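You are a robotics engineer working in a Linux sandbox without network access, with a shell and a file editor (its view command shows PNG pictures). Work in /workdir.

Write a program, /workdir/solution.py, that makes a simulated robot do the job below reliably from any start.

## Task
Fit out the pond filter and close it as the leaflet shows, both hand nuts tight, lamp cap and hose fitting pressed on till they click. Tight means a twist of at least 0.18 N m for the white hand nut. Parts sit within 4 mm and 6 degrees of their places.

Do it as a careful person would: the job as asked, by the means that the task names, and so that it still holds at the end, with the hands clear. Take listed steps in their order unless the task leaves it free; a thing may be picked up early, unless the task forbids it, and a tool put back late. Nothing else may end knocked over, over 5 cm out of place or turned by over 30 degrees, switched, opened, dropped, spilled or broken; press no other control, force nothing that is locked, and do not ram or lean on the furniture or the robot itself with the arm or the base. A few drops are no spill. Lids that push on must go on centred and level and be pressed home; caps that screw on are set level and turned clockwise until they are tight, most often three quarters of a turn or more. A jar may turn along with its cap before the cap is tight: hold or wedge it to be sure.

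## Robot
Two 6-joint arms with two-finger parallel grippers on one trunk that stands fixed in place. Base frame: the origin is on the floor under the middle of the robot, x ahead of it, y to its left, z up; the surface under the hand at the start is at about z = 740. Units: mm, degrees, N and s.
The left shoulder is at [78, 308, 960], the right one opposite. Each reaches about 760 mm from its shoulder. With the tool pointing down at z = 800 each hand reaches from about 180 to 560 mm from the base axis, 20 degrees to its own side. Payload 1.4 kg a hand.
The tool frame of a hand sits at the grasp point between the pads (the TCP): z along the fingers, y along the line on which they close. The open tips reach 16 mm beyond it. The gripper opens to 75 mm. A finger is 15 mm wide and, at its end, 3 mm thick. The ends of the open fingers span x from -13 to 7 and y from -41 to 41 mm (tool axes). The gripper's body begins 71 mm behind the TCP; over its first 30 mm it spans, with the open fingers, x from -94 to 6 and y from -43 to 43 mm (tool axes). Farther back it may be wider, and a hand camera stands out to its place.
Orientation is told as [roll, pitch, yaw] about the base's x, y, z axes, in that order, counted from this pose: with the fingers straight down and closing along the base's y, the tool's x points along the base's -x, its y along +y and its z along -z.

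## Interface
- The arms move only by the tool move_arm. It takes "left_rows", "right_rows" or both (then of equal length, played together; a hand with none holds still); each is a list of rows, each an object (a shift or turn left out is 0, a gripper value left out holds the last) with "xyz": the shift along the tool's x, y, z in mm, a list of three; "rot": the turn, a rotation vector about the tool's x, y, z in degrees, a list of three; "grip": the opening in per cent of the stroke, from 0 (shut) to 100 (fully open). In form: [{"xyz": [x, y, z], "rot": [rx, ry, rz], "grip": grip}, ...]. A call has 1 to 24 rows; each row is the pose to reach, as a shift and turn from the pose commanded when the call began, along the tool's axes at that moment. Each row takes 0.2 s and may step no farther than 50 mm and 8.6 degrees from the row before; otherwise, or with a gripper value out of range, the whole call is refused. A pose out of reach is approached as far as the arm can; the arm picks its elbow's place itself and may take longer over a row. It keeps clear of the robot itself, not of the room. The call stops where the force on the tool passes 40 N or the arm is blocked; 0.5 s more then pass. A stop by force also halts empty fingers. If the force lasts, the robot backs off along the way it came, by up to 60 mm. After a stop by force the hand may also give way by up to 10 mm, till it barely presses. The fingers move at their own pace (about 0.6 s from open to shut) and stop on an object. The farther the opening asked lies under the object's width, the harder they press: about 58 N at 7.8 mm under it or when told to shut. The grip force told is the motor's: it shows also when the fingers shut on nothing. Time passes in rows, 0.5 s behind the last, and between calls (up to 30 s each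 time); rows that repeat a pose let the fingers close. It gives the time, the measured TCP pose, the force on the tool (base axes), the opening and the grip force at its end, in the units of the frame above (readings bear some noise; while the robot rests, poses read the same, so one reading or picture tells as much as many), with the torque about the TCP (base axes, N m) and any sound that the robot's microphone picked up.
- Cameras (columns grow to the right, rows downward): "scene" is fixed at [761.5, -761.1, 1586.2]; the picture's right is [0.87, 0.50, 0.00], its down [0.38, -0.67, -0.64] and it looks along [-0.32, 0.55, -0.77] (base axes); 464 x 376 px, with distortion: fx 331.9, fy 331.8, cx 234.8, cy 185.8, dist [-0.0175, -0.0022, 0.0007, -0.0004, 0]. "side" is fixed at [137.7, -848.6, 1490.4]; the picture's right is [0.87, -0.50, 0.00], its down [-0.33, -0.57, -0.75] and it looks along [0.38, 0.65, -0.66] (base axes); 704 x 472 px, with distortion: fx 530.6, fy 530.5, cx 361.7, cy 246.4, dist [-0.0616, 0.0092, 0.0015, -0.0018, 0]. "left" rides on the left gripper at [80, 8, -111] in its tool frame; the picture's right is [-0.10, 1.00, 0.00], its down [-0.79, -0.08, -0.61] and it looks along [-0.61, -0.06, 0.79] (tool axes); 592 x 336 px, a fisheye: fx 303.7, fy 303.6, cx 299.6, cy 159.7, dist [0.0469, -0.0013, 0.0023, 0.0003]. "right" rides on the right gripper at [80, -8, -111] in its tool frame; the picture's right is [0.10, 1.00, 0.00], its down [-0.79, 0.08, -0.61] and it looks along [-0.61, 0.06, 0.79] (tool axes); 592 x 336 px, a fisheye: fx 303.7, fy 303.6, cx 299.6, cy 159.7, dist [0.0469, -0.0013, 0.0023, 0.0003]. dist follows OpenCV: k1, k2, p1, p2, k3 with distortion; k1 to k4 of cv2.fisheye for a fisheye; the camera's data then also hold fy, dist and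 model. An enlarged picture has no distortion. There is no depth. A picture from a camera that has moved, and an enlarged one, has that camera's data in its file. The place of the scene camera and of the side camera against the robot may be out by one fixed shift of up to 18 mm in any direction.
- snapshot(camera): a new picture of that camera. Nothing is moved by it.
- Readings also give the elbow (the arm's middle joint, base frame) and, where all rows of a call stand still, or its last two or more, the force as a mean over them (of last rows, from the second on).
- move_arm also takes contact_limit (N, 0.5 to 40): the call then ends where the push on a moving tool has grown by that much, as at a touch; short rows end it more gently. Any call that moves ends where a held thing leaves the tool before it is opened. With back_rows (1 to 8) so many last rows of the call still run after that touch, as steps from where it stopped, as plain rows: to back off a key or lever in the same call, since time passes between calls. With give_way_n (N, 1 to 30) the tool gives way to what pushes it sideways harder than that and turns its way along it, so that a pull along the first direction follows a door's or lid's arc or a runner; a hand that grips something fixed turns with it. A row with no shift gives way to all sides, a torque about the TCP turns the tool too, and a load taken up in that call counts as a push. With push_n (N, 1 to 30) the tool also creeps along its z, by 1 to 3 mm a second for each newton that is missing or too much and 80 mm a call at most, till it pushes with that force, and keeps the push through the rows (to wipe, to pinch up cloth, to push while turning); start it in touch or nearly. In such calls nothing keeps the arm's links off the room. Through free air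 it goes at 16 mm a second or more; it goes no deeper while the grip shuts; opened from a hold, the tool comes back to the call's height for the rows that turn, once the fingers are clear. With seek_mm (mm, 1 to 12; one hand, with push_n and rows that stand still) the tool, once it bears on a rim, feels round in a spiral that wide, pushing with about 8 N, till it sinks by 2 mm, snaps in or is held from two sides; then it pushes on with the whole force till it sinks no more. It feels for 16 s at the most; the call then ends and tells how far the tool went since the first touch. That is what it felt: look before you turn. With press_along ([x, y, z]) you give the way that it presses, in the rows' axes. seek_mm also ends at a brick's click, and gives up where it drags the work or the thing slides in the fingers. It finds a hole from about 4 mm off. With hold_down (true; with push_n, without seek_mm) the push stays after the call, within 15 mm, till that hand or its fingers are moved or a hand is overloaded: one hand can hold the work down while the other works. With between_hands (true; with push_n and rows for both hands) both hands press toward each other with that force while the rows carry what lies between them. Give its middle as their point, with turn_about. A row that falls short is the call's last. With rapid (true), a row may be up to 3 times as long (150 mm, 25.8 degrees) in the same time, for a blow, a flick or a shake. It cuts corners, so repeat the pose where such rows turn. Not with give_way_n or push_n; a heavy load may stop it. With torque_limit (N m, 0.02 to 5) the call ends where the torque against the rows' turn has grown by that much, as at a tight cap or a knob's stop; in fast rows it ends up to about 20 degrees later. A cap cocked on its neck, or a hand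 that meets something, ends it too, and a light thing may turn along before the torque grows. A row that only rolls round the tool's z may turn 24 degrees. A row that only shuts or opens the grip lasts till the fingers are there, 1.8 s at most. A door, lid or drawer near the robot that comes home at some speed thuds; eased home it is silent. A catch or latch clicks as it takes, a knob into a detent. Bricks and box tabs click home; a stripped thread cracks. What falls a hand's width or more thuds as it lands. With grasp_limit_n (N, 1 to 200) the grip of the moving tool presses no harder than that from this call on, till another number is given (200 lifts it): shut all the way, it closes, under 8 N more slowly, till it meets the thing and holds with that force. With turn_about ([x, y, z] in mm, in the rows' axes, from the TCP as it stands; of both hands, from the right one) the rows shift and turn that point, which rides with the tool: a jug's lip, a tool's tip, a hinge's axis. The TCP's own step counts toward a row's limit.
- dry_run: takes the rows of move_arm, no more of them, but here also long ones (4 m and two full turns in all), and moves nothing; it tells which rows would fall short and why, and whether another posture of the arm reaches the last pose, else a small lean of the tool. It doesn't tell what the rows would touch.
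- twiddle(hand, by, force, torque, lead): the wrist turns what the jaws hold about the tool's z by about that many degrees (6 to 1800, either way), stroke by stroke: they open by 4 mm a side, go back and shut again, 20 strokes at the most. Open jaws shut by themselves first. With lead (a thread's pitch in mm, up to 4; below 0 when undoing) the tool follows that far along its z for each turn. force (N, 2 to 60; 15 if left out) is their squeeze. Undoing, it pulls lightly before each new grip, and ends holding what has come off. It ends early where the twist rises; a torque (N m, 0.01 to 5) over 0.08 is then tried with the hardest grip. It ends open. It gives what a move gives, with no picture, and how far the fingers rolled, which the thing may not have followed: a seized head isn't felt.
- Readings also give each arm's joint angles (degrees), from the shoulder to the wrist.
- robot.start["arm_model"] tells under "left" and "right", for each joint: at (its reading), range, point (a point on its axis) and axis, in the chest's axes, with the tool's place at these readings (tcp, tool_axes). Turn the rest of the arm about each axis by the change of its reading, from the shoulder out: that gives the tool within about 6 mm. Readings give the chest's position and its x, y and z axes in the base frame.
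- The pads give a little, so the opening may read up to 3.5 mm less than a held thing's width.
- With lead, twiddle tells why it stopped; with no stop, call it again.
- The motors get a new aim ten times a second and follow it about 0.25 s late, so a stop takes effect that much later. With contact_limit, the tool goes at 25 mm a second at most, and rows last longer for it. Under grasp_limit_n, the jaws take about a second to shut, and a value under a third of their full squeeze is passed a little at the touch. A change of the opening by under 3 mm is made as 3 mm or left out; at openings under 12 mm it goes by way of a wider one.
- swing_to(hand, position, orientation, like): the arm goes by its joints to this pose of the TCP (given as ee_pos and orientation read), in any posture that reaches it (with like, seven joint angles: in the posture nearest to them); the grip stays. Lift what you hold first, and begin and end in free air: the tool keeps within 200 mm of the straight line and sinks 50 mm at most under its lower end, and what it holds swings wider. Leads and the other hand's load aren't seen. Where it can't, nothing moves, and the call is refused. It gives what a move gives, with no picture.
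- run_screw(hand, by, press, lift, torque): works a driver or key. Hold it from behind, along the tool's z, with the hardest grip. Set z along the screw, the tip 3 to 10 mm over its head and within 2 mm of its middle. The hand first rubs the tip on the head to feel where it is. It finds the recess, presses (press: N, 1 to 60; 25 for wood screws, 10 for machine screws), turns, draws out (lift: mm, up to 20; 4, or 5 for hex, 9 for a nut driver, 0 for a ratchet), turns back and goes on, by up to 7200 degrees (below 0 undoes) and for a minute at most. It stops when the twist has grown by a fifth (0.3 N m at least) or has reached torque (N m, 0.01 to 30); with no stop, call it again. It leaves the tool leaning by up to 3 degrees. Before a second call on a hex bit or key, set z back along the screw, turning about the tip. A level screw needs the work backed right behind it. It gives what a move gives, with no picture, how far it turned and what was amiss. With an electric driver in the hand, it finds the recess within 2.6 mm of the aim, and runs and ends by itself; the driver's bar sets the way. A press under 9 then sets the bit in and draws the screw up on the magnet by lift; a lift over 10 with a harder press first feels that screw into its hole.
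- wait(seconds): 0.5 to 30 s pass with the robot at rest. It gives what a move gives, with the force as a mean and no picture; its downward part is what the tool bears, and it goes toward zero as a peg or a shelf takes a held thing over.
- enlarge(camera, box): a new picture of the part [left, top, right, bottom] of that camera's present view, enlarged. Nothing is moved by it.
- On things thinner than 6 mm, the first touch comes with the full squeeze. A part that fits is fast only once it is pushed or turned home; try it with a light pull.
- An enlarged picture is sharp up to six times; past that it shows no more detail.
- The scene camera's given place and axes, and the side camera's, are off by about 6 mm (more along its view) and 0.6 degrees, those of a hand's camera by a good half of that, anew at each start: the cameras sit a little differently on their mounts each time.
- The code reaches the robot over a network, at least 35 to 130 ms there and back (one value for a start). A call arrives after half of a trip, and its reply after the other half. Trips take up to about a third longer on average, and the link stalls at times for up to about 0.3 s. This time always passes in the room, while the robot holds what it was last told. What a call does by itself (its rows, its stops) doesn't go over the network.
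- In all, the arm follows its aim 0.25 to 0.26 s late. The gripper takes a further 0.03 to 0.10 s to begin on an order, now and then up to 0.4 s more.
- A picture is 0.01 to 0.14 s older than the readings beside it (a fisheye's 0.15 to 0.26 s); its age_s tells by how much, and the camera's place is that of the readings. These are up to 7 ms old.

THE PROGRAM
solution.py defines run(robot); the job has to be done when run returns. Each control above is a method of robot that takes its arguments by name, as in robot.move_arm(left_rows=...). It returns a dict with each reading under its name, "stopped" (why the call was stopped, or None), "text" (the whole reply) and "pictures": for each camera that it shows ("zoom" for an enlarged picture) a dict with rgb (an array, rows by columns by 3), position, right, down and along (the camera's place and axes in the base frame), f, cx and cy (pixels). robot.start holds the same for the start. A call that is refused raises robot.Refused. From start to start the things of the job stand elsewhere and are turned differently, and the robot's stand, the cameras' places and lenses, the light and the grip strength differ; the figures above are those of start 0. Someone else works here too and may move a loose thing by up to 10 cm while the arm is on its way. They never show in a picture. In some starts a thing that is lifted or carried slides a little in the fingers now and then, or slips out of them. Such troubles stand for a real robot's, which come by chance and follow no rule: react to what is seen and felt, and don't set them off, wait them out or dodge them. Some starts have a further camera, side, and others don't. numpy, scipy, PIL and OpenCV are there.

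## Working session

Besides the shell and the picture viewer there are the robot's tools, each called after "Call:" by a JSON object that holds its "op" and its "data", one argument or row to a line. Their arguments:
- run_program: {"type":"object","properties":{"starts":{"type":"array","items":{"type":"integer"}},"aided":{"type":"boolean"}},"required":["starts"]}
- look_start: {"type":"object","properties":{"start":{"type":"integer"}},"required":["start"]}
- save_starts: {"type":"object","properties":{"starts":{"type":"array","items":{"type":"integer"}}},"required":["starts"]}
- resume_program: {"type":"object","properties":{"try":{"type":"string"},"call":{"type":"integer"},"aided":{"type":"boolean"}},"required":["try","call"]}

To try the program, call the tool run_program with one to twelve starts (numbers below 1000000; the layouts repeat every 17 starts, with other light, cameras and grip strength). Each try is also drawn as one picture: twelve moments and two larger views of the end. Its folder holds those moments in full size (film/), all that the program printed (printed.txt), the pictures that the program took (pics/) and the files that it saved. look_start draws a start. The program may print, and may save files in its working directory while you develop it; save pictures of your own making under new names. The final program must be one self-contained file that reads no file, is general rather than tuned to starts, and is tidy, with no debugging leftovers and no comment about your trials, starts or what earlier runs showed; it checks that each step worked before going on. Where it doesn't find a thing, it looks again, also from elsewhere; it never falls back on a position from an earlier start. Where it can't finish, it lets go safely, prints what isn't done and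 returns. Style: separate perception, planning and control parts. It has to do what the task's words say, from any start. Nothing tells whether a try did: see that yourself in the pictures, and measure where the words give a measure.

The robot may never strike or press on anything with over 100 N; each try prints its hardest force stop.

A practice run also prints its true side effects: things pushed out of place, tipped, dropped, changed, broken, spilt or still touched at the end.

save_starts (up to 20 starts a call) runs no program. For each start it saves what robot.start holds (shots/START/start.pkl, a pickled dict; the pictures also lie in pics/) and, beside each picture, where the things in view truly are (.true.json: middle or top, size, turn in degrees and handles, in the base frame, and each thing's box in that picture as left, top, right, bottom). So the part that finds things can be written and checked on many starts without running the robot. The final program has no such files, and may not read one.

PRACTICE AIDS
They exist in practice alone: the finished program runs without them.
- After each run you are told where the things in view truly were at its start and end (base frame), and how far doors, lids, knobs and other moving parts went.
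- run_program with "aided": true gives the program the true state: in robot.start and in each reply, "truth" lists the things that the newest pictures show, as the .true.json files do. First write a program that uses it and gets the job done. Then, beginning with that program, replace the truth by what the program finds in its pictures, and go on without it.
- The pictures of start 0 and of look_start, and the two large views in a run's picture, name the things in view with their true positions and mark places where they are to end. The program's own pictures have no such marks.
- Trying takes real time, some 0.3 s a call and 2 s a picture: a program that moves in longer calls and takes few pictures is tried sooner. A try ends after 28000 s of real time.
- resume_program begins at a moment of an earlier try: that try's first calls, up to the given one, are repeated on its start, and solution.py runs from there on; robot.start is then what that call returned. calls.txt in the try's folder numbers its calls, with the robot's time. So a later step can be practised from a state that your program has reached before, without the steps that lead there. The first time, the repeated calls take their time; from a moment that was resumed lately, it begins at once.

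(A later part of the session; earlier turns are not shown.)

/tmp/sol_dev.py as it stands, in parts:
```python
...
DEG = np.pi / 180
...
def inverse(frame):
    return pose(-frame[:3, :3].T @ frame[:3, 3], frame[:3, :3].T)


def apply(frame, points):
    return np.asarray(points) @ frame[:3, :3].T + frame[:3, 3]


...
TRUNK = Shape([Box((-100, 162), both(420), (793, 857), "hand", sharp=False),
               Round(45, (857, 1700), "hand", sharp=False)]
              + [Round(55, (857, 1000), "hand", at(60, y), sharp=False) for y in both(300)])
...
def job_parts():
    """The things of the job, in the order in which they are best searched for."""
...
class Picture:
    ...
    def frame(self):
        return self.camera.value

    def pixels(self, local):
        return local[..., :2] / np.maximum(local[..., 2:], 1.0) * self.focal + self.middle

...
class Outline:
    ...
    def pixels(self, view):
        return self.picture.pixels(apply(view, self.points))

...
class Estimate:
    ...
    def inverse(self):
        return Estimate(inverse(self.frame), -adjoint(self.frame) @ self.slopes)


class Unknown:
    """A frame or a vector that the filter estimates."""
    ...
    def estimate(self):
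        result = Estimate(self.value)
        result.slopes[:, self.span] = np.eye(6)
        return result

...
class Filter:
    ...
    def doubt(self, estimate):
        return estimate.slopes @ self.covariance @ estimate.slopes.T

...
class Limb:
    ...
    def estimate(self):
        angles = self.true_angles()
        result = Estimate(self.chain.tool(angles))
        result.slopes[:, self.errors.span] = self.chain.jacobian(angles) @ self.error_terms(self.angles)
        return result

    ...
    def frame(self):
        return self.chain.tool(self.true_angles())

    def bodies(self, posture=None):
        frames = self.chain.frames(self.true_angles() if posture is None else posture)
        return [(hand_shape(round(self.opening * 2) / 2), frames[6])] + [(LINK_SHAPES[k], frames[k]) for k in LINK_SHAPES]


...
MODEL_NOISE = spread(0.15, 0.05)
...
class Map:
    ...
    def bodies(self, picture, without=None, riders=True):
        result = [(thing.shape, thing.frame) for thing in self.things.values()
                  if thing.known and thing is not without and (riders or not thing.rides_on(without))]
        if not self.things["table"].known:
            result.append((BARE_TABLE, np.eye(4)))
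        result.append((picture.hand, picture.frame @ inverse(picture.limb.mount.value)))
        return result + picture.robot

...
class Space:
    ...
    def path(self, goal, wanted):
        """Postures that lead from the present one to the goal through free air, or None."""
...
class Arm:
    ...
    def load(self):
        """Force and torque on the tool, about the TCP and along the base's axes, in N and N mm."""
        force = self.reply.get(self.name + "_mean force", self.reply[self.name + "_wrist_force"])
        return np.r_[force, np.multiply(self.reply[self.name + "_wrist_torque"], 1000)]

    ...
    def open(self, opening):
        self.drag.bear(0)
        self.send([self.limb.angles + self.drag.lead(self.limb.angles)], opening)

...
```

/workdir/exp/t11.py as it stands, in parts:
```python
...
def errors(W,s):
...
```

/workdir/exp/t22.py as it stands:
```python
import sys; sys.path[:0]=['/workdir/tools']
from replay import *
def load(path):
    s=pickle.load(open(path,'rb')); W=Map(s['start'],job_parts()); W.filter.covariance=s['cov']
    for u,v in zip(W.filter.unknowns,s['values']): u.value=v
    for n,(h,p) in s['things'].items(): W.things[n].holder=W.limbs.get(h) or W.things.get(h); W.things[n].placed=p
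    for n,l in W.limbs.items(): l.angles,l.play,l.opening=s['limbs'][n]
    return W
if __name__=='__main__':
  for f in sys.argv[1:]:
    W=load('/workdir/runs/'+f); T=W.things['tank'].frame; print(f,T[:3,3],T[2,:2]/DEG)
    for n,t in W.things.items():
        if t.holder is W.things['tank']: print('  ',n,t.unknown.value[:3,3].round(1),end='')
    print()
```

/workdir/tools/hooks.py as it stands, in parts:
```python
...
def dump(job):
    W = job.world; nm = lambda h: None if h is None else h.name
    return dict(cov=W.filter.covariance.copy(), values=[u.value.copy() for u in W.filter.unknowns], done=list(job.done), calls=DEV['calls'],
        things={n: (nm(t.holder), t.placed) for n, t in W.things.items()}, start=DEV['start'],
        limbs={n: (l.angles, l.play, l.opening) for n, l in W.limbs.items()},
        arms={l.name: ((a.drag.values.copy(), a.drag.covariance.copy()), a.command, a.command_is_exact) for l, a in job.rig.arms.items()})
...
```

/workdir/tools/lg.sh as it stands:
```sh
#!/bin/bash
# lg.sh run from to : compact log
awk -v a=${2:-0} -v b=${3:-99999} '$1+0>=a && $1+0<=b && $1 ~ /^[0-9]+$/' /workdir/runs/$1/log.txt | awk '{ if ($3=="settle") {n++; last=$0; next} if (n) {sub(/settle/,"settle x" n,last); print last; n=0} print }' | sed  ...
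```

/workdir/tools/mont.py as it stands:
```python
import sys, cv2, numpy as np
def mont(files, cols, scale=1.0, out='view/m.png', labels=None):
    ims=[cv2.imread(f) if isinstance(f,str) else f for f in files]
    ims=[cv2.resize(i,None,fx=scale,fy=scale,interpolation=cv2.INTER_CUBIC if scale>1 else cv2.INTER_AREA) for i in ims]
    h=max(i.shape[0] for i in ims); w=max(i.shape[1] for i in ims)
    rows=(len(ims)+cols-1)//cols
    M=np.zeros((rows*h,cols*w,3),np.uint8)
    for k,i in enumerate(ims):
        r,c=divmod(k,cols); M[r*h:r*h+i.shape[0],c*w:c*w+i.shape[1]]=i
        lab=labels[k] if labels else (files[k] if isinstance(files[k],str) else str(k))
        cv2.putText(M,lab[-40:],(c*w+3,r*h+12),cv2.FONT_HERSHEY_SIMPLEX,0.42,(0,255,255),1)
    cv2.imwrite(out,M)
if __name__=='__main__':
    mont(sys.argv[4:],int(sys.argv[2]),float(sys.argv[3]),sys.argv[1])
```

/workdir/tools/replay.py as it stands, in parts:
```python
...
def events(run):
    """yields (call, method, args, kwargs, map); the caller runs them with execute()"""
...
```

```bash
cd /workdir; tools/lg.sh 038_start32 555 680 150 | grep -v "settle\|^ *\[\|tank\| lid " | head -40; python3 tools/mont.py view/m.png 3 0.75 runs/038_start63/ov/{0505,0529,0553,0564}.jpg runs/038_start32/ov/{0567,0579}.jpg
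```

```text
 557 969 track r orange cartridge sup 0.78 mer 0.76 n 96 [-0. -0.3 0. ] [-0.2 -0.3 0. ]
 558 969 track l orange cartridge sup 0.60 mer 0.59 n 88 [-0.8 0.2 0.2] [ 0.4 -0. 0. ]
 558 969 left orange cartridge [-0.1 -0.4 1.8] [-0.2 -0.3 0.3] sd [0.4 0.5 0.4] [0.2 0.2 1.3] grip 
 558 969 leg ([('right', ([ 323., -662., 760.]), 3), ('right', ([ 228., -380., 745.]), 53), ('right', ([232., 106., 740.]), 0)], (28.5)) Style(reserve
 562 1008 track r hose fitting sup 0.64 mer 0.64 n 237 [ 1.5 0.1 -0.3] [ 0.3 -0.1 0. ]
 564 1011 track r hose fitting sup 0.51 mer 0.51 n 250 [0.4 0.9 0.1] [ 0.2 -0.1 0.1]
 567 1016 track r hose fitting sup 0.03 mer 0.00 n 263 [ 0.1 -0.5 1.4] [-0.1 -0.1 -0.1]
 567 1016 trouble the hose fitting is not where it was
 573 1035 review [] [] [(0.57), (0.25), (0.26), (0.24), (0.2), (0.2)] [[ 0.1 0.8 -0.6 240.8]
 573 1035 leg ([('right', ([ 323., -662., 760.]), 3), ('right', ([ 228., -380., 745.]), 53), ('right', ([232., 106., 740.]), 0)], (28.2)) Style(reserv
 577 1071 track r hose fitting sup 0.48 mer 0.48 n 236 [0.4 0.8 0.9] [-0.1 -0.4 -0. ]
 579 1074 track r hose fitting sup 0.45 mer 0.41 n 233 [ 0.3 -0. 0. ] [ 0.1 -0.1 0. ]
 579 1074 trouble the hose fitting is not where it was
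 585 1091 review [] [] [(0.23), (0.56), (0.23), (0.24), (0.19), (0.23)] [[ 0.2 0.6 -0.7 246.9]
 585 1091 leg ([('right', ([429., 219., 760.]), 30), ('left', ([232., 106., 740.]), 52)], (31.0)) Style(reserve=0.55, gap=6, cramped=True, swivel=-0.4
 589 1127 track r hose fitting sup 0.13 mer 0.02 n 256 [ 0. -0.5 1.6] [ 0.1 -0.2 0. ]
 589 1127 trouble the hose fitting is not where it was
 595 1144 review [] [] [(0.57), (0.25), (0.23), (0.25), (0.21), (0.21)] [[ 0.2 0.2 -1. 254.3]
 595 1144 leg ([('right', ([420., 210., 760.]), 29), ('left', ([232., 106., 740.]), 52)], (34.0)) Style(reserve=0.55, gap=6, cramped=True, swivel=-0.4
 599 1178 track r hose fitting sup 0.54 mer 0.54 n 240 [ 0.5 -1.2 2.1] [ 0.2 -0. 0. ]
 601 1181 track r hose fitting sup 0.44 mer 0.41 n 253 [ 0.3 -0.1 0.2] [ 0.1 -0.3 0. ]
 601 1181 trouble the hose fitting is not where it was
 607 1200 review [] [] [(0.25), (0.5), (0.22), (0.24), (0.21), (0.2)] [[ 0.1 0.9 -0.5 247.3]
 617 1226 review [] [] [(0.61), (0.25), (0.26), (0.18), (0.18), (0.19)] [[ 0.1 0.8 -0.6 241.3]
 617 1226 leg ([('right', ([ 335., -642., 760.]), 3), ('right', ([ 284., -386., 745.]), 53), ('right', ([232., 106., 740.]), 0)], (36.0)) Style(reserv
 622 1267 track r hose fitting sup 0.52 mer 0.52 n 249 [0.6 0.7 1. ] [ 0.8 -0.1 0.1]
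 624 1270 track r hose fitting sup 0.48 mer 0.48 n 249 [ 0.1 0.1 -0.1] [0.2 0. 0. ]
 626 1273 track r hose fitting sup 0.03 mer 0.00 n 260 [-0.1 0.2 -0.9] [-0. 0.1 0. ]
 626 1273 trouble the hose fitting is not where it was
 632 1290 review [] [] [(0.55), (0.25), (0.2), (0.22), (0.18), (0.22)] [[ 0.2 0.6 -0.7 247.5]
 632 1290 leg ([('right', ([ 332., -654., 760.]), 5), ('right', ([ 229., -380., 745.]), 53), ('right', ([232., 106., 740.]), 0)], (33.9)) Style(reserv
 636 1320 track r hose fitting sup 0.11 mer 0.02 n 249 [-0.1 0.1 0.8] [ 0.1 -0.1 0. ]
 636 1320 trouble the hose fitting is not where it was
 642 1336 review [] [] [(0.57), (0.27), (0.19), (0.18), (0.19), (0.21)] [[ 0.2 0.6 -0.7 247.7]
 642 1336 leg ([('right', ([425., -70., 848.]), 15)], (7.8)) Style(reserve=1, gap=5, cramped=False, swivel=0)
 651 1352 shut 15.6 15
 664 1381 dropped 19.6 13.46
 666 1385 press 6.0 [ 1.7 -0.4 7.3 -70. 160. 130. ] [424.6 -71.1 873.2]
 667 1386 seated -0.12
 674 1391 == BEGIN nut 1 cpu 320
```

View /workdir/view/m.png

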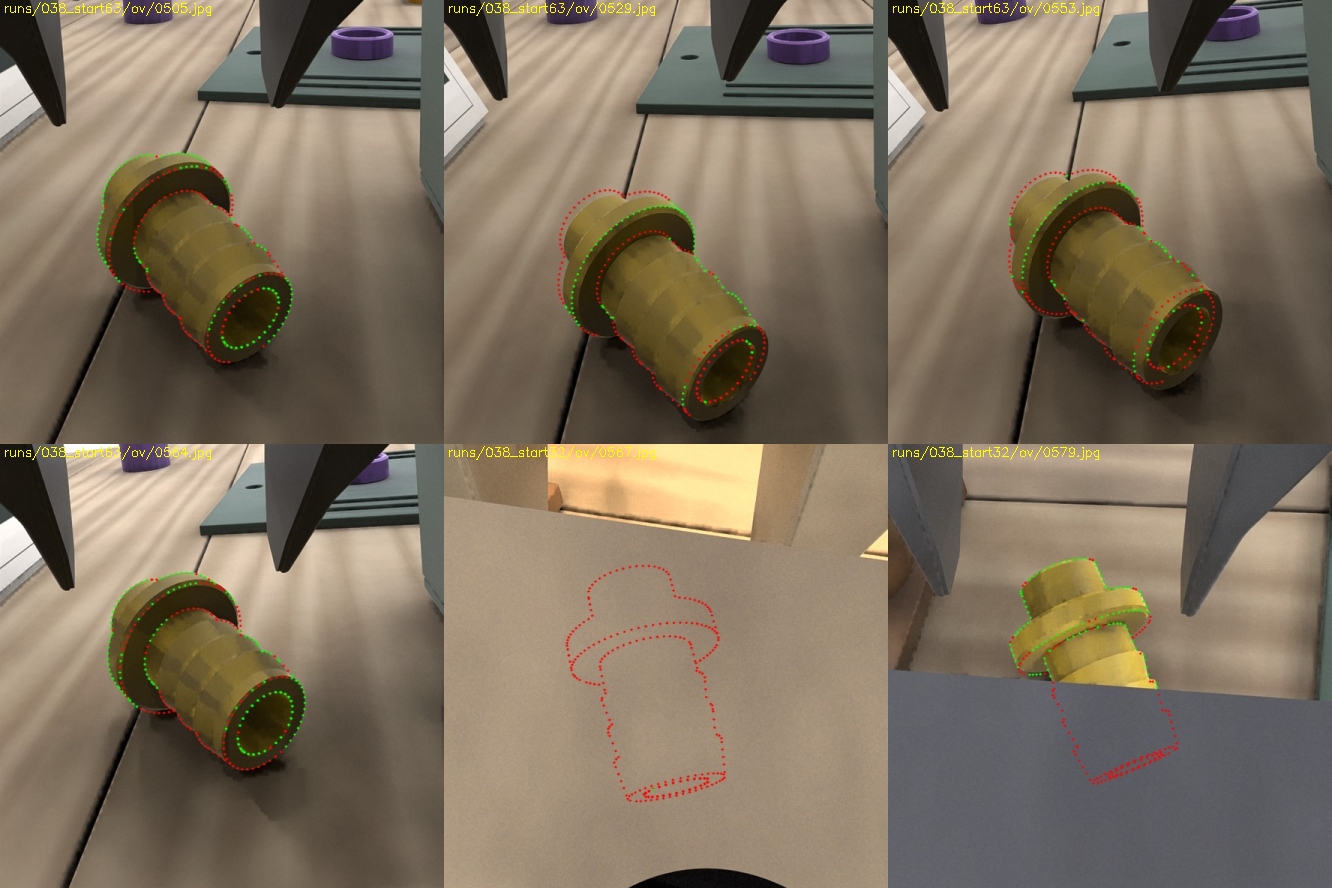

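```bash
cd /workdir; cat src/d_vision.py
```

```text
# ======================================================================================
# Perception: pictures and model fitting
# ======================================================================================

# Colour of a face that looks up, beside wood of the colour given; the least and the most of that
# brightness that the material shows; how far its hue strays.
MATERIALS = {
    "any": ((128, 128, 128), 1e-3, 1e3, 10.0),
    "wood": ((164, 145, 123), 0.45, 1.35, 0.025),
    "tank": ((128, 148, 138), 0.17, 1.25, 0.03),
    "lid": ((78, 92, 83), 0.4, 1.45, 0.03),
    "label": ((228, 226, 220), 0.45, 1.35, 0.035),
    "steel": ((240, 242, 246), 0.33, 1.3, 0.04),
    "grey": ((160, 163, 162), 0.4, 1.3, 0.04),
    "pipe": ((162, 166, 168), 0.3, 1.15, 0.03),
    "white": ((246, 244, 241), 0.42, 1.3, 0.035),
    "glass": ((205, 208, 223), 0.5, 1.3, 0.035),
    "black": ((31, 32, 35), 0.03, 1.7, 0.1),
    "dark": ((83, 84, 86), 0.3, 1.35, 0.04),
    "hand": ((92, 91, 92), 0.2, 1.7, 0.04),
    "yellow": ((245, 208, 85), 0.33, 1.2, 0.06),
    "orange": ((224, 131, 70), 0.4, 1.3, 0.06),
    "purple": ((116, 88, 152), 0.35, 1.5, 0.06),
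    "red": ((174, 66, 60), 0.25, 1.3, 0.08),
    "green": ((72, 130, 81), 0.22, 1.35, 0.07),
    "blue": ((57, 90, 157), 0.3, 1.35, 0.07),
    "red tab": ((202, 104, 97), 0.4, 1.3, 0.08),
    "green tab": ((109, 165, 116), 0.4, 1.3, 0.06),
    "blue tab": ((93, 125, 187), 0.4, 1.3, 0.06),
    "rack": ((100, 80, 66), 0.3, 1.4, 0.055),
}
MATERIAL_INDEX = {name: index for index, name in enumerate(MATERIALS)}
COLOURS, DIMMEST, BRIGHTEST, HUE_SPREAD = (np.array(column, np.float32) for column in zip(*MATERIALS.values()))
ANY, HAND = MATERIAL_INDEX["any"], MATERIAL_INDEX["hand"]


def likeness(colours, materials):
    """How well colours fit materials, from 0 to 1, whatever the shade."""
    wanted = COLOURS[materials]
    level = (colours * wanted).sum(-1) / (wanted * wanted).sum(-1)
    stray = ((colours - level[..., None] * wanted) ** 2).sum(-1)
    stray /= 16 + HUE_SPREAD[materials] ** 2 * (colours * colours).sum(-1)
    level = np.maximum(level, 1e-3)
    beyond = np.log(np.maximum(1, np.maximum(DIMMEST[materials] / level, level / BRIGHTEST[materials])))
    return 1 / (1 + stray / 3 + (beyond / 0.25) ** 2) ** 2


def shaded(materials, normals):
    return COLOURS[materials] * (0.62 + 0.38 * np.clip(normals[:, 2:], -0.5, 1))


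def cast(bodies, origin, directions):
    """Depth, material, normal and body number of what each ray meets first."""
    count = len(directions)
    depth, material = np.full(count, np.inf), np.full(count, ANY)
    normal, owner = np.zeros((count, 3)), np.full(count, -1)
    for number, (shape, frame) in enumerate(bodies):
        eye, rays = apply(inverse(frame), origin), directions @ frame[:3, :3]
        middle = shape.centre - eye
        near = np.flatnonzero(middle @ middle - (rays @ middle) ** 2 < (shape.radius + 1) ** 2)
        rays = rays[near]
        for solid in shape.seen if len(near) else ():
            middle = solid.centre - eye
            some = np.flatnonzero(middle @ middle - (rays @ middle) ** 2 < solid.radius ** 2)
            if not len(some):
                continue
            slope = rays[some] @ solid.normals.T + 1e-12
            reach = (solid.offsets - solid.normals @ eye) / slope
            entries = np.where(slope < 0, reach, -np.inf)
            entry, which = entries.max(1), near[some]
            hit = (entry > 0) & (entry < np.where(slope > 0, reach, np.inf).min(1)) & (entry < depth[which])
            which = which[hit]
            depth[which], material[which], owner[which] = entry[hit], MATERIAL_INDEX[solid.material], number
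            normal[which] = solid.normals[entries[hit].argmax(1)] @ frame[:3, :3].T
    return depth, material, normal, owner


class Picture:
    """A picture without distortion. Its frame is the best guess of where the camera truly was."""

    def __init__(self, data):
        self.raw = data["rgb"]
        self.rgb = self.raw.astype(np.float32)
        self.size = np.array(self.raw.shape[1::-1])
        self.focal, self.middle = data["f"], np.array([data["cx"], data["cy"]])
        left, _, right = np.linalg.svd(np.column_stack([data["right"], data["down"], data["along"]]))
        self.told = pose(data["position"], left @ right)
        self.camera = Unknown(self.told, None)

    @property
    def frame(self):
        return self.camera.value

    def pixels(self, local):
        return local[..., :2] / np.maximum(local[..., 2:], 1.0) * self.focal + self.middle

    def project(self, points):
        return self.pixels(apply(inverse(self.frame), points))

    def rays(self, pixels):
        return unit(np.c_[(pixels - self.middle) / self.focal, np.ones(len(pixels))]) @ self.frame[:3, :3].T

    def shows(self, pixels, margin=2):
        return ((pixels >= margin) & (pixels <= self.size - 1 - margin)).all(-1)

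    def cast(self, bodies, pixels):
        return cast(bodies, self.frame[:3, 3], self.rays(pixels))

    def sample(self, image, pixels):
        """The image's values at a two-dimensional array of pixels."""
        return cv2.remap(image, pixels.astype(np.float32), None, cv2.INTER_LINEAR, borderMode=cv2.BORDER_REPLICATE)

    def grid(self, count):
        shares = (np.arange(count) + 0.5) / count
        return np.stack(np.meshgrid(shares, shares), -1).reshape(-1, 2) * self.size

    def balance(self, bodies):
        """Takes out exposure and colour cast by comparing the picture with what it should show."""
        pixels = self.grid(28)
        _, material, normal, _ = self.cast(bodies, pixels)
        seen = self.sample(cv2.blur(self.raw, (5, 5)), pixels[None])[0].astype(float)
        usable = np.isin(material, [MATERIAL_INDEX[name] for name in ("wood", "tank", "lid")])
        usable &= (normal[:, 2] > 0.7) & (seen.max(1) < 250) & (seen.min(1) > 8)
        if usable.sum() < 12:
            return
        ratios = np.log(COLOURS[material[usable]] / seen[usable])
        casts = ratios - ratios.mean(1, keepdims=True)
        support = (np.linalg.norm(casts[:, None] - casts, axis=2) < 0.05).sum(1)
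        support = support * np.exp(-(casts ** 2).sum(1) / 0.06)
        agreeing = np.linalg.norm(casts - casts[support.argmax()], axis=1) < 0.07
        gain = np.median(casts[agreeing], axis=0) + np.percentile(ratios[agreeing].mean(1), 35)
        self.rgb = self.raw * np.exp(gain).astype(np.float32)
        self.rgb *= 300 / np.maximum(self.rgb.max(2, keepdims=True), 300)


def fisheye_box(lens, camera, points, most=340):
    """The part of a hand camera's view that shows the points, or as many of them as a box so wide can."""
    local = apply(inverse(camera), points)
    off_axis = np.arctan2(np.hypot(local[:, 0], local[:, 1]), local[:, 2])
    bent = off_axis * (1 + sum(k * off_axis ** (2 * power + 2) for power, k in enumerate(lens["dist"])))
    size = np.array(lens["rgb"].shape[1::-1])
    pixels = np.clip(unit(local[:, :2]) * bent[:, None] * lens["f"] + (lens["cx"], lens["cy"]), 0, size)
    half = np.clip(np.ptp(pixels, axis=0) / 2 + 10, 45, most / 2)
    middle = np.clip((pixels.min(0) + pixels.max(0)) / 2, np.minimum(half, size / 2), np.maximum(size - half, size / 2))
    return np.clip(np.r_[middle - half, middle + half], 0, np.r_[size, size]).astype(int).tolist()


class Outline:
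    """The edges of one body that a picture should show, with what lies to either side of them."""

    def __init__(self, picture, shape, frame, others, spacing=5.0, most=500):
        self.picture = picture
        view = inverse(picture.frame) @ frame
        edges = shape.edges(inverse(view)[:3, 3])
        local = apply(view, edges[:, :3])
        pixels = picture.pixels(local)
        way = picture.pixels(local + 0.1 * edges[:, 3:] @ view[:3, :3].T) - pixels
        keep = np.flatnonzero(picture.shows(pixels, 4) & (local[:, 2] > 30))
        run = np.cumsum(np.minimum(10 * np.linalg.norm(way[keep], axis=1), 4 * spacing))
        spacing = max(spacing, run[-1] / (4 * most)) if len(run) else spacing
        keep = keep[np.flatnonzero(np.diff(run // spacing, prepend=-1))]
        pixels, across = pixels[keep], unit(way[keep]) @ [[0, 1], [-1, 0]]
        distance = np.linalg.norm(local[keep], axis=1)
        aside = across * np.maximum(1.5, 0.5 * picture.focal / distance)[:, None]
        hits = picture.cast([(shape, frame)] + others, np.vstack([pixels - aside, pixels + aside, pixels]))
        depth, material, normal, owner = (part.reshape(3, len(keep), *part.shape[1:]) for part in hits)
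        crease = (normal[0] * normal[1]).sum(1) < 0.7
        visible = (depth[2] > distance - 1.2) & (owner[:2] == 0).any(0)
        visible &= ~((owner[:2] != 0) & (depth[:2] < distance - 3)).any(0)
        visible &= (material[0] != material[1]) | (crease & (material[0] != ANY))
        self.points, self.across = edges[keep[visible], :3], across[visible]
        self.materials = material[:2, visible]
        shades = [shaded(material[side, visible], normal[side, visible]).sum(1) for side in (0, 1)]
        self.brightening = np.log(shades[1] / shades[0]) * (self.materials != ANY).all(0)
        self.view = view

    def pixels(self, view):
        return self.picture.pixels(apply(view, self.points))

    def motion(self, view):
        """How a step of the body moves the points in the picture: points by 2 by 6."""
        local = apply(view, self.points)
        slopes = np.zeros((len(local), 2, 3))
        slopes[:, 0, 0] = slopes[:, 1, 1] = 1
        slopes[:, :, 2] = -local[:, :2] / local[:, 2:]
        slopes = (slopes * (self.picture.focal / local[:, 2, None, None])) @ view[:3, :3]
        return np.concatenate([slopes, np.cross(self.points[:, None], slopes)], axis=2)

    def candidates(self, reach):
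        """Along each point's normal: the offsets of the likeliest edges, and their weights."""
        picture = self.picture
        offsets = np.arange(-reach - 3, reach + 3.1, 0.5)
        line = self.pixels(self.view)[:, None] + offsets[:, None] * self.across[:, None]
        along = self.across[:, None, ::-1] * [1, -1]
        profile = np.mean([picture.sample(picture.rgb, line + k * along) for k in (-1.5, -0.5, 0.5, 1.5)], axis=0)
        profile = cv2.GaussianBlur(profile, (5, 1), 1.0)
        slope = np.linalg.norm(profile[:, 2:] - profile[:, :-2], axis=2)
        before, here, after = slope[:, 4:-6], slope[:, 5:-5], slope[:, 6:-4]
        sides = profile[:, 1:-11], profile[:, 11:-1]
        levels = [side.sum(2) + 25 for side in sides]
        strength = (here / (0.012 * (levels[0] + levels[1]) / 2 + 0.8)) ** 2
        weight = strength / (strength + 1.5) * ((here > before) & (here >= after))
        for side, material in zip(sides, self.materials):
            weight *= 0.08 + 0.92 * likeness(side, material[:, None]) ** 0.5
        crossed = [likeness(side, material[:, None]) for side, material in zip(sides[::-1], self.materials)]
        distinct = (self.materials[0] != self.materials[1])[:, None]
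        for fit, material in zip(crossed, self.materials):
            weight *= 1 - 0.4 * fit * distinct * (material != ANY)[:, None]
        wrong = (np.abs(self.brightening) > 0.3)[:, None] & (self.brightening[:, None] * (levels[1] - levels[0]) < 0)
        weight *= np.where(wrong, np.where(distinct, 0.5, 0.1), 1)
        place = offsets[6:-6] + 0.25 * np.clip((before - after) / (before + after - 2 * here - 1e-6), -1, 1)
        best = np.argsort(-weight, axis=1)[:, :6]
        return np.take_along_axis(place, best, 1), np.take_along_axis(weight, best, 1)

    def region_search(self, covariance, rng):
        """The step within the covariance at which the colours to both sides of the edges fit best."""
        picture = self.picture
        useful = np.flatnonzero(self.materials[0] != self.materials[1])
        if len(useful) < 8:
            return np.zeros(6)
        useful = useful[np.linspace(0, len(useful) - 1, min(120, len(useful))).astype(int)]
        start, motion = self.pixels(self.view)[useful], self.motion(self.view)[useful]
        materials, across = self.materials[:, useful], self.across[useful]
        maps = {index: likeness(picture.rgb[::2, ::2], index) * (index != ANY) for index in np.unique(materials)}
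        size = np.linalg.svd(start - start.mean(0), compute_uv=False)[1] / len(start) ** 0.5
        information = np.linalg.inv(covariance + 1e-10 * np.eye(6))
        steps = rng.multivariate_normal(np.zeros(6), 1.5 * covariance, 1500)
        for stage, share in enumerate((0.35, 0.25, 0.15, 0.1, 0.05)):
            gap = float(np.clip(share * size, 2, 12))
            pixels = start + np.einsum("pij,sj->spi", motion, steps)
            score = -0.002 * np.einsum("si,ij,sj->s", steps, information, steps)
            for index, image in maps.items():
                image = cv2.GaussianBlur(image.astype(np.float32), (0, 0), gap / 4)
                for side, sign in ((0, -1), (1, 1)):
                    own = materials[side] == index
                    if own.any() and index != ANY:
                        inner, outer = (picture.sample(image, (pixels[:, own] + s * gap * across[own]) / 2)
                                        for s in (sign, -sign))
                        score += (inner - outer).sum(1) / len(useful)
            elite = steps[np.argsort(-score)[:30]]
            noise = rng.multivariate_normal(np.zeros(6), covariance * (0.3 * 0.55 ** stage) ** 2, 570)
            steps = np.vstack([elite, elite[rng.integers(0, 30, 570)] + noise])
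        return elite[:5].mean(0)


class Fit:
    """A body's pose as one picture shows it: the frame, its information and the edges' support."""

    def __init__(self, picture, shape, frame, covariance, others):
        self.frame, self.information, self.gradient = frame, np.zeros((6, 6)), np.zeros(6)
        self.support, self.count = 0.0, 0
        rng = np.random.default_rng(0)
        prior = np.linalg.inv(covariance + 1e-10 * np.eye(6))
        for stage in range(4):
            outline = Outline(picture, shape, self.frame, others)
            if len(outline.points) < 10:
                self.support = 0.0
                return
            slopes = np.einsum("pi,pij->pj", outline.across, outline.motion(outline.view))
            if stage == 0:
                doubt = np.sqrt(np.mean(np.einsum("pi,ij,pj->p", slopes, covariance, slopes)))
                if doubt > 3.5:
                    self.frame = nudged(frame, outline.region_search(covariance, rng))
                continue
            reach = int(np.clip(3 * doubt + 2, 4, 14)) if stage == 1 else 4
            offsets, weights = outline.candidates(reach)
            gone = step_between(frame, self.frame)
            step = self.settle(slopes, offsets, weights, prior, gone, reach if stage == 1 else 0, rng)
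            self.frame = nudged(self.frame, step)
        self.outline, self.count = outline, len(slopes)

    def settle(self, slopes, offsets, weights, prior, gone, reach, rng):
        """The step that brings the most edge points onto candidates, from several beginnings."""
        worth = min(1.0, 60 / len(slopes))
        steps = np.zeros((1, 6))
        if reach:
            room = np.linalg.inv(prior + slopes.T @ slopes / len(slopes) * (3 / reach) ** 2)
            steps = np.vstack([steps, rng.multivariate_normal(np.zeros(6), room, 11)])
        for width in ([reach / 3, reach / 4, 2, 1.5] if reach else []) + [1.2, 1.0, 0.8, 0.7, 0.6, 0.6]:
            misses = offsets - (steps @ slopes.T)[..., None]
            shares = weights * np.exp(-0.5 * (misses / width) ** 2)
            totals = shares.sum(2)
            trust = totals / (totals + 0.08) * worth / width ** 2
            pull = (shares * misses).sum(2) / (totals + 1e-9)
            information = np.einsum("sp,pi,pj->sij", trust, slopes, slopes, optimize=True)
            gradient = (trust * pull) @ slopes
            steps = steps + np.linalg.solve(information + prior, (gradient - (steps + gone) @ prior)[..., None])[..., 0]
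        whole = steps + gone
        best = np.argmax(worth * np.log(totals + 0.08).sum(1) - 0.5 * np.einsum("si,ij,sj->s", whole, prior, whole))
        self.information, self.gradient = information[best], prior @ whole[best]
        near = (weights * np.exp(-0.5 * (misses[best] / 1.2) ** 2)).max(1)
        self.support = float(np.minimum(near / 0.3, 1).mean())
        self.misses, self.trust = pull[best], trust[best] * width ** 2 / worth
        return steps[best]
```

```bash
cd /workdir; sed -n 20,60p tools/replay.py; cat tools/dev.py
```

```text
        return x
    for call,m,a,k in E[1:]:
        a=dec(a)
        if m=='picture':
            p=W.picture(a[1],dict(a[2],rgb=cv2.imread(next(files))[:,:,::-1].copy())); p.number=call; P[call]=p
            for old in sorted(P)[:-14]: del P[old]
            yield call,m,(p,),{},W
        elif m in('read','move_to','shake'): getattr(a[0],m)(*a[1:],**k)
        else: yield call,m,a[1:],{x:dec(y) for x,y in k.items()},W
def views(run,want,least=0.0):
    """replays a run and collects the views of things whose name holds `want`"""
    out=[]; last={}
    def note(kind,*a):
        if kind=='track': last['fit']=a[2]
    dev.note=note
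    for call,m,a,k,W in events(run):
        if m=='picture': continue
        last.clear(); getattr(W,m)(*a,**k)
        if m=='track' and want in a[1].name and 'fit' in last and last['fit'].support>least:
            p=copy.copy(a[0]); others=W.bodies(a[0],a[1]); p.camera=Unknown(p.frame.copy(),None)
            out.append(dict(pic=p,frame=a[1].frame.copy(),others=others,name=a[1].name,call=call,run=run,support=last['fit'].support))
    return out
if __name__=='__main__':
    def note(kind,*a):
        if kind=='track':
            p,thing,f,merit,which=a; s=step_between(thing.frame,f.frame)
            print(p.number,p.limb.name[0],thing.name,'sup %.2f mer %.2f n %d'%(f.support,merit,f.count),'WIDE'*which,s[:3].round(1),(s[3:]/DEG).round(1))
    dev.note=note
    for call,m,a,k,W in events(sys.argv[1]):
        if m!='picture': getattr(W,m)(*a,**k)
import sys,glob,pickle,time,json
sys.path.insert(0,'/workdir/tools')
from mont import mont
import types
def source(): return ''.join(open(f).read() for f in sorted(glob.glob('/workdir/src/*.py')))
import linecache
_s=source(); open('/tmp/sol_dev.py','w').write(_s)
def note(*a): pass
exec(compile(_s,'/tmp/sol_dev.py','exec'),globals())
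np.set_printoptions(precision=2,suppress=True,linewidth=170)
def draw(pic,fits=(),outlines=(),scale=1,raw=False):
    im=np.clip((pic.raw if raw else pic.rgb)[:,:,::-1],0,255).astype(np.uint8).copy()
    im=cv2.resize(im,None,fx=scale,fy=scale,interpolation=cv2.INTER_CUBIC)
    for f in fits:
        if not hasattr(f,'outline'): continue
        for u,t in zip(f.outline.pixels(inverse(pic.frame)@f.frame),f.trust):
            cv2.circle(im,tuple(np.round(((u+.5)*scale-.5)*8).astype(int)),8,(0,255,0) if t>.5 else (0,0,255),-1,cv2.LINE_AA,3)
    for o in outlines:
        for u in o.pixels(o.view): cv2.circle(im,tuple(np.round(((u+.5)*scale-.5)*8).astype(int)),6,(255,255,0),-1,cv2.LINE_AA,3)
    return im
def shape_of(name):
    c=name.split()[0]
    for k,f in (('tank',tank_shape),('lid',lid_shape),('brush',brush_shape),('standpipe',standpipe_shape),('lamp',lamp_shape),('nut',nut_shape)):
        if k in name: return f()
    if 'divider' in name: return divider_shape(c,(6,42) if c=='yellow' else (44,80))
    for k,f in (('pad',pad_shape),('cartridge',cartridge_shape)):
        if k in name: return f(c)
def truth_bodies(T):
    return {t['name']+str(i):(shape_of(t['name']),upright([*t['centre'][:2],t['foot_top_z'][0]],t['yaw']*DEG)) for i,t in enumerate(T)}
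def replay(path,shapes):
    """yields (map, picture) for each enlarge of a Recorder log"""
    L=pickle.load(open(path,'rb')); W=Map(L[0][2],shapes)
    def gen():
        for name,k,r in L[1:]:
            if name=='enlarge': yield W.picture(W.limbs[k['camera']],r['pictures']['zoom'])
            elif 'left_ee_pos' in r:
                for n,l in W.limbs.items():
                    if n+'_rows' in k or k.get('hand')==n: l.read(r)
    return W,gen()
def aspic(p): return dict(rgb=np.clip(p.rgb,0,255).astype(np.uint8),position=p.frame[:3,3],right=p.frame[:3,0],down=p.frame[:3,1],along=p.frame[:3,2],f=p.focal,cx=p.middle[0],cy=p.middle[1])
def overlay_map(W,p,scale=1):
    return np.ascontiguousarray(draw(p,outlines=[Outline(p,t.shape,t.frame,W.bodies(p,t)) for t in W.things.values() if t.known],scale=scale)[::-1,::-1])
```

```bash
cd /workdir; mkdir -p /tmp/v38; cat > exp/t56.py <<'EOF'
import sys,glob,time,copy; sys.path[:0]=['/workdir/tools']
from replay import *
def collect(run):
    out=[]
    for call,m,a,k,W in events(run):
        if m=='picture': continue
        if m=='track':
            p0,th=a[0],a[1]
            if 'fitting' in th.name or (call%7==0 and th.name not in('tank','lid')) or call%29==0:
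                p=copy.copy(p0); p.camera=Unknown(p0.frame.copy(),None); p.limb=None; p.raw=None; p.rgb=p0.rgb.astype(np.float16)
                est=p0.camera.estimate().inverse()@th.estimate()
                names={id(t.shape):n for n,t in W.things.items()}
                others=[(names.get(id(s),'trunk' if s is TRUNK else s),f.copy()) for s,f in W.bodies(p0,th)]
                p.hand=None; p.robot=None
                rec=dict(pic=p,name=th.name,frame=th.frame.copy(),others=others,prior=W.filter.doubt(est)+MODEL_NOISE,usual=a[2],unusual=a[3],call=call,run=run,held=th.holder in W.limbs.values())
                getattr(W,m)(*a,**k); rec['after']=inverse(p0.frame)@th.frame; out.append(rec); continue
        getattr(W,m)(*a,**k)
    pickle.dump(out,open('/tmp/v38/'+run+'.pkl','wb')); print(run,len(out),flush=True)
for r in sys.argv[1:]: collect(r)
EOF
(OMP_NUM_THREADS=1 python3 exp/t56.py 038_start{32,33,39,41,51} > /tmp/c1.txt 2>&1 &  OMP_NUM_THREADS=1 python3 exp/t56.py 038_start{63,59,55,61} > /tmp/c2.txt 2>&1; wait); tail -n 5 /tmp/c1.txt /tmp/c2.txt; du -sh /tmp/v38
```

```text
==> /tmp/c1.txt <==
038_start32 86
038_start33 83
038_start39 70
038_start41 68
038_start51 68

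==> /tmp/c2.txt <==
038_start63 81
038_start59 75
038_start55 73
038_start61 87
1.4G	/tmp/v38
```

```bash
cd /workdir; df -h /tmp | tail -1; cat > exp/t57.py <<'EOF'
import sys,glob,time,copy; sys.path[:0]=['/workdir/tools']
from replay import *
PARTS=job_parts()
def views(run):
    for v in pickle.load(open('/tmp/v38/'+run+'.pkl','rb')):
        v['pic'].rgb=v['pic'].rgb.astype(np.float32); v['shape']=PARTS[v['name']].shape
        v['others']=[((dev.TRUNK if s=='trunk' else PARTS[s].shape) if isinstance(s,str) else s,f) for s,f in v['others']]
        yield v
if __name__=='__main__':
    ims=[]
    for v in views('038_start32'):
        if 'fitting' in v['name'] and 555<v['call']<640:
            p=v['pic']; im=np.clip(p.rgb[:,:,::-1],0,255).astype(np.uint8).copy()
            for x,c in ((162,(0,0,255)),(167,(0,255,0)),(172,(255,0,0)),(177,(0,255,255))):
                P=np.array([(x,y,857) for y in np.arange(-420,421,2.)]); L=apply(inverse(p.frame),P); u=p.pixels(L[L[:,2]>3])
                cv2.polylines(im,[np.round(np.clip(u,-1e4,1e4)).astype(np.int32)],False,c,1)
            print(v['call'],p.frame[:3,3].round(1)); ims.append(np.ascontiguousarray(im[::-1,::-1]))
    mont(ims,4,0.5,'view/m.png')
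EOF
python3 exp/t57.py
```

```text
/dev/vda        252G   13G   69G  16% /
562 [ 161.2 -245.4  922.4]
564 [ 161.3 -243.3  912.6]
567 [ 161.1 -243.   878.1]
577 [ 154.7 -230.1  921.9]
579 [ 154.9 -231.   913.5]
589 [ 139.8 -232.2  916.7]
599 [ 157.6 -245.1  927. ]
601 [ 156.3 -245.   910.7]
622 [ 157.3 -244.7  926.6]
624 [ 158.6 -243.1  910.7]
626 [ 156.8 -243.2  882.6]
636 [ 138.6 -230.2  917.3]
```

View /workdir/view/m.png

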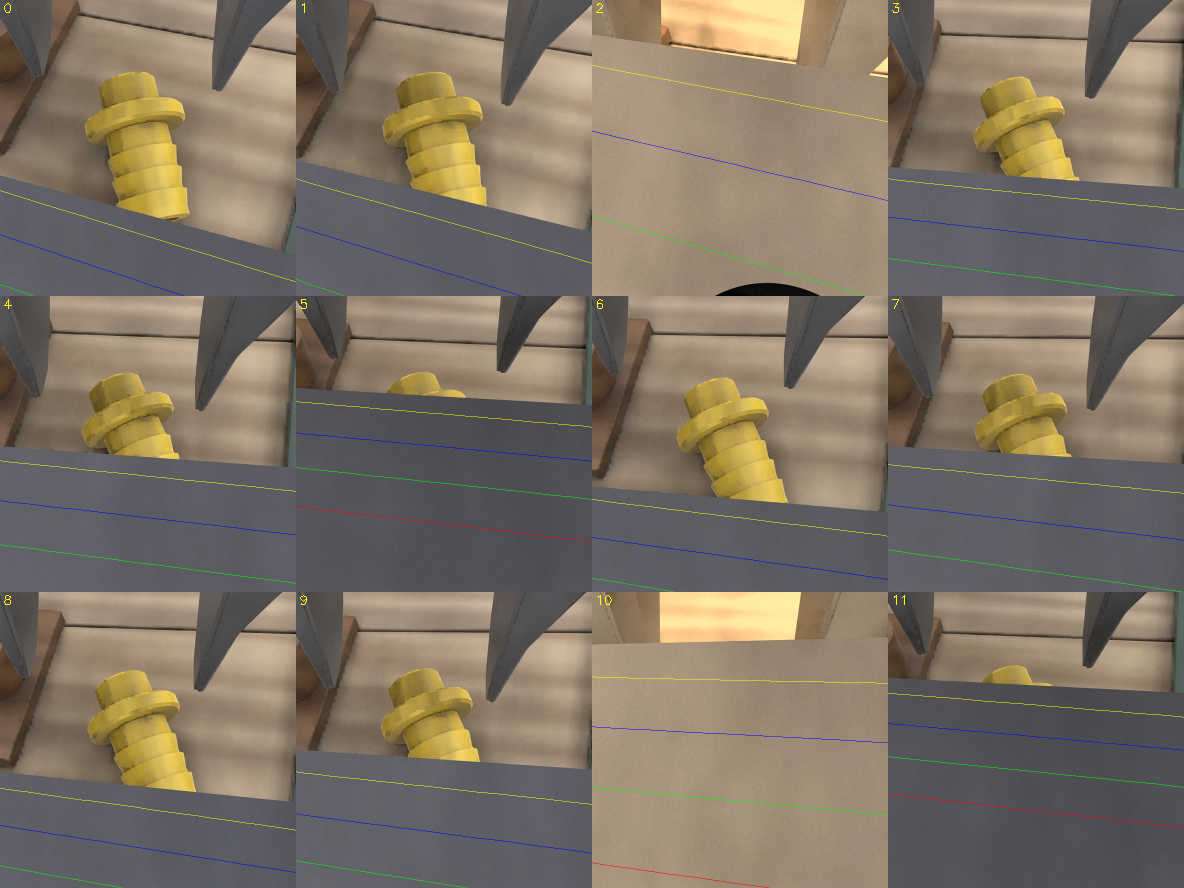

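```bash
cd /workdir; grep -l -i "TRUNK" exp/*.py | tr '\n' ' '; grep -h "^TRUNK" -A2 backups/*/c_robot.py | sort | uniq -c | cut -c1-170
cat > exp/t58.py <<'EOF'
import sys,glob,time,copy; sys.path[:0]=['/workdir/exp']
from t57 import *
ims=[]
for run in ('038_start32','038_start63','038_start41'):
  for cam in ('scene','side'):
    try: j=json.load(open(f'runs/{run}/pics/000_{cam}.json'))
    except Exception as e: continue
    im=cv2.imread(f'runs/{run}/pics/000_{cam}.png'); s=2 if cam=='scene' else 1.32; im=cv2.resize(im,None,fx=s,fy=s,interpolation=cv2.INTER_CUBIC)
    Rm=np.array([j['right'],j['down'],j['along']]); K=np.array([[j['f'],0,j['cx']],[0,j.get('fy',j['f']),j['cy']],[0,0,1]])
    def line(P,c):
        u=cv2.projectPoints((np.array(P,float)-j['position'])@Rm.T,np.zeros(3),np.zeros(3),K,np.array(j['dist']))[0][:,0]
        cv2.polylines(im,[np.round((u+.5)*s).astype(np.int32)],False,c,1)
    for x,z,c in ((162,857,(0,0,255)),(180,857,(0,255,0)),(180,793,(255,255,0))): line([(x,y,z) for y in np.arange(-420,421,20)],c)
    ims.append(im)
mont(ims[:2],1,1,'view/m.png')
EOF
python3 exp/t58.py
```

```text
exp/t10.py exp/t31.py exp/t39.py exp/t40.py exp/t42.py exp/t43.py exp/t44.py exp/t47.py exp/t56.py exp/t57.py      11                Round(45, (857, 1700), "hand", sharp=False)]
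      2               + [Round(55, (857, 1000), "hand", at(60, y), sharp=False) for y in both(300)])
      9               + [Round(55, (857, 965), "hand", at(60, y), sharp=False) for y in both(300)])
     10 --
     11 TRUNK = Shape([Box((-100, 162), both(420), (793, 857), "hand", sharp=False),
```

View /workdir/view/m.png

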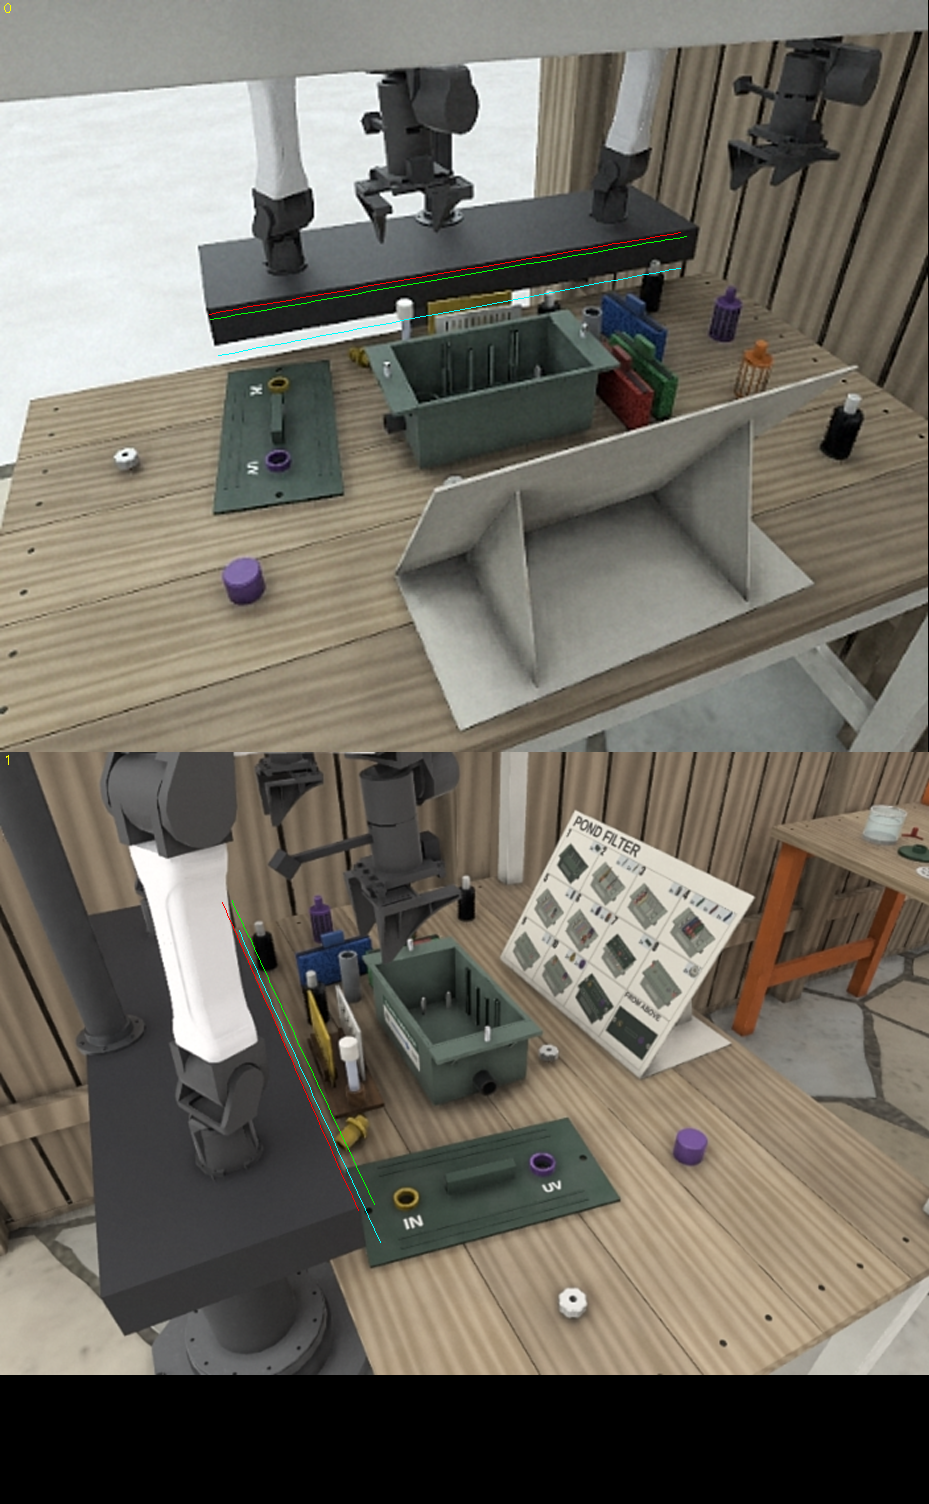

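```bash
cd /workdir; cat > exp/t59.py <<'EOF'
import sys,glob,time,copy; sys.path[:0]=['/workdir/exp']
from t22 import *
np.set_printoptions(precision=1,suppress=True,linewidth=200)
TR={39:((420,50),(237,-95)),32:((414,-80),(240,-151)),33:((466,-63),(256,-125)),59:((523,46),(282,-4)),61:((410,-86),(250,-119)),63:((454,83),(308,-12)),55:((458,36),(280,-67)),51:((516,-55),(321,-86)),41:((409,46),(218,-37))}
for s,(tk,lp) in TR.items():
    fs=sorted(glob.glob(f'/workdir/runs/038_start{s}/state_*.pkl'),key=lambda f:int(f.split('_')[-1][:-4]))
    for f in (fs[0],fs[11]):
        W=load(f); T=W.things; print(s,'tank',T['tank'].frame[:3,3]-np.r_[tk,740],'lamp',T['lamp'].frame[:2,3]-lp,end=' | ')
    print('sd',np.sqrt(np.diag(W.filter.doubt(T['tank'].estimate())))[:3],'R off',W.limbs['right'].errors.value[:6]/DEG)
EOF
python3 exp/t59.py; sed -n 1,30p exp/t43.py | cut -c1-200
```

```text
39 tank [-7.7 -9.2 -1.1] lamp [-9.8 -5.2] | 39 tank [-9.8 -9.1 -1.6] lamp [-11.1  -4.9] | sd [0.6 0.5 0.5] R off [-1.3  0.   0.3  4.  -0.4 -0.3]
32 tank [12.5  8.7 -1.2] lamp [15.   5.3] | 32 tank [10.9  9.6 -1.7] lamp [13.5  6.1] | sd [0.6 0.5 0.5] R off [ 1.9 -0.7 -0.1 -3.5 -0.9 -0.8]
33 tank [ 4.2 -5.4 -1.1] lamp [ 4.9 -4.1] | 33 tank [ 2.3 -5.7 -2.2] lamp [ 3.  -3.5] | sd [0.6 0.5 0.5] R off [-0.7  0.  -0.3  0.5 -0.2 -0.2]
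59 tank [-7.1 -8.2 -1.3] lamp [-6.8 -4.8] | 59 tank [-8.9 -7.3 -2.1] lamp [-8.2 -4. ] | sd [0.6 0.5 0.5] R off [-1.  -0.4  0.7  2.5  0.7 -2.1]
61 tank [ -1.8 -10.5  -1. ] lamp [ 0.  -7.6] | 61 tank [ -5.6 -11.6  -1.3] lamp [-1.4 -7.8] | sd [0.6 0.5 0.5] R off [-1.9 -0.4 -0.   2.6  0.2 -2.2]
63 tank [ 1.3 -7.4 -0.9] lamp [ 0.9 -4.4] | 63 tank [ 0.7 -5.1 -0.5] lamp [ 0.4 -3.5] | sd [0.6 0.5 0.5] R off [ 0.2 -0.7 -0.2  0.4 -2.1 -1.5]
55 tank [  7.7 -10.8  -1. ] lamp [ 8.1 -8.9] | 55 tank [  8.1 -13.   -0.6] lamp [ 6.7 -9.2] | sd [0.6 0.5 0.5] R off [-1.2 -0.6  0.   0.  -0.4 -3.4]
51 tank [ 5.  -4.3 -1.6] lamp [ 6.6 -2.5] | 51 tank [ 3.9 -7.5 -2.3] lamp [ 5.4 -3.6] | sd [0.7 0.5 0.5] R off [-0.8  0.3 -0.7  0.7 -1.1  1.6]
41 tank [ 1.8 -5.9 -1.1] lamp [ 0.4 -2.7] | 41 tank [ 0.2 -4.6 -1.3] lamp [-0.5 -1.8] | sd [0.6 0.6 0.5] R off [-1.6 -1.1  0.3  0.7  2.7 -3.8]
import sys; sys.path[:0]=['/workdir/tools','/workdir/exp']
from t22 import *
np.set_printoptions(precision=1,suppress=True,linewidth=220)
for run,n,side in (('029_start22',553,'right'),('030_start27',1164,'right'),('032_start44',1028,'right'),('032_start44',1034,'right'),('032_start48',953,'left'),('032_start48',956,'left')):
    R=loadall(f'runs/{run}/replies.pkl'); W=Map(R[0][2],job_parts()); l=W.limbs[side]; l.read(R[n][2]); fr=l.chain.frames(l.angles); F=fr[6]
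    H=hand_shape(round(l.opening)); P=np.vstack([H.cloud,H.corners]); d=TRUNK.distance(apply(F,P)); print(run,n,F[:3,3],F[:3,0],F[:3,2],'hand-trunk',d.min().round(1),P[d.argmin()],apply(F,P[d.argmin()
    for k,B in LINK_BALLS.items():
        d=TRUNK.distance(apply(fr[k],B[:,:3]))-B[:,3]; print('L',k,d.min().round(),end=' ')
    d=LINK_SHAPES[1].distance(apply(inverse(fr[1])@F,P)); print('hand-upper',d.min().round(1),P[d.argmin()],apply(F,P[d.argmin()]))
```

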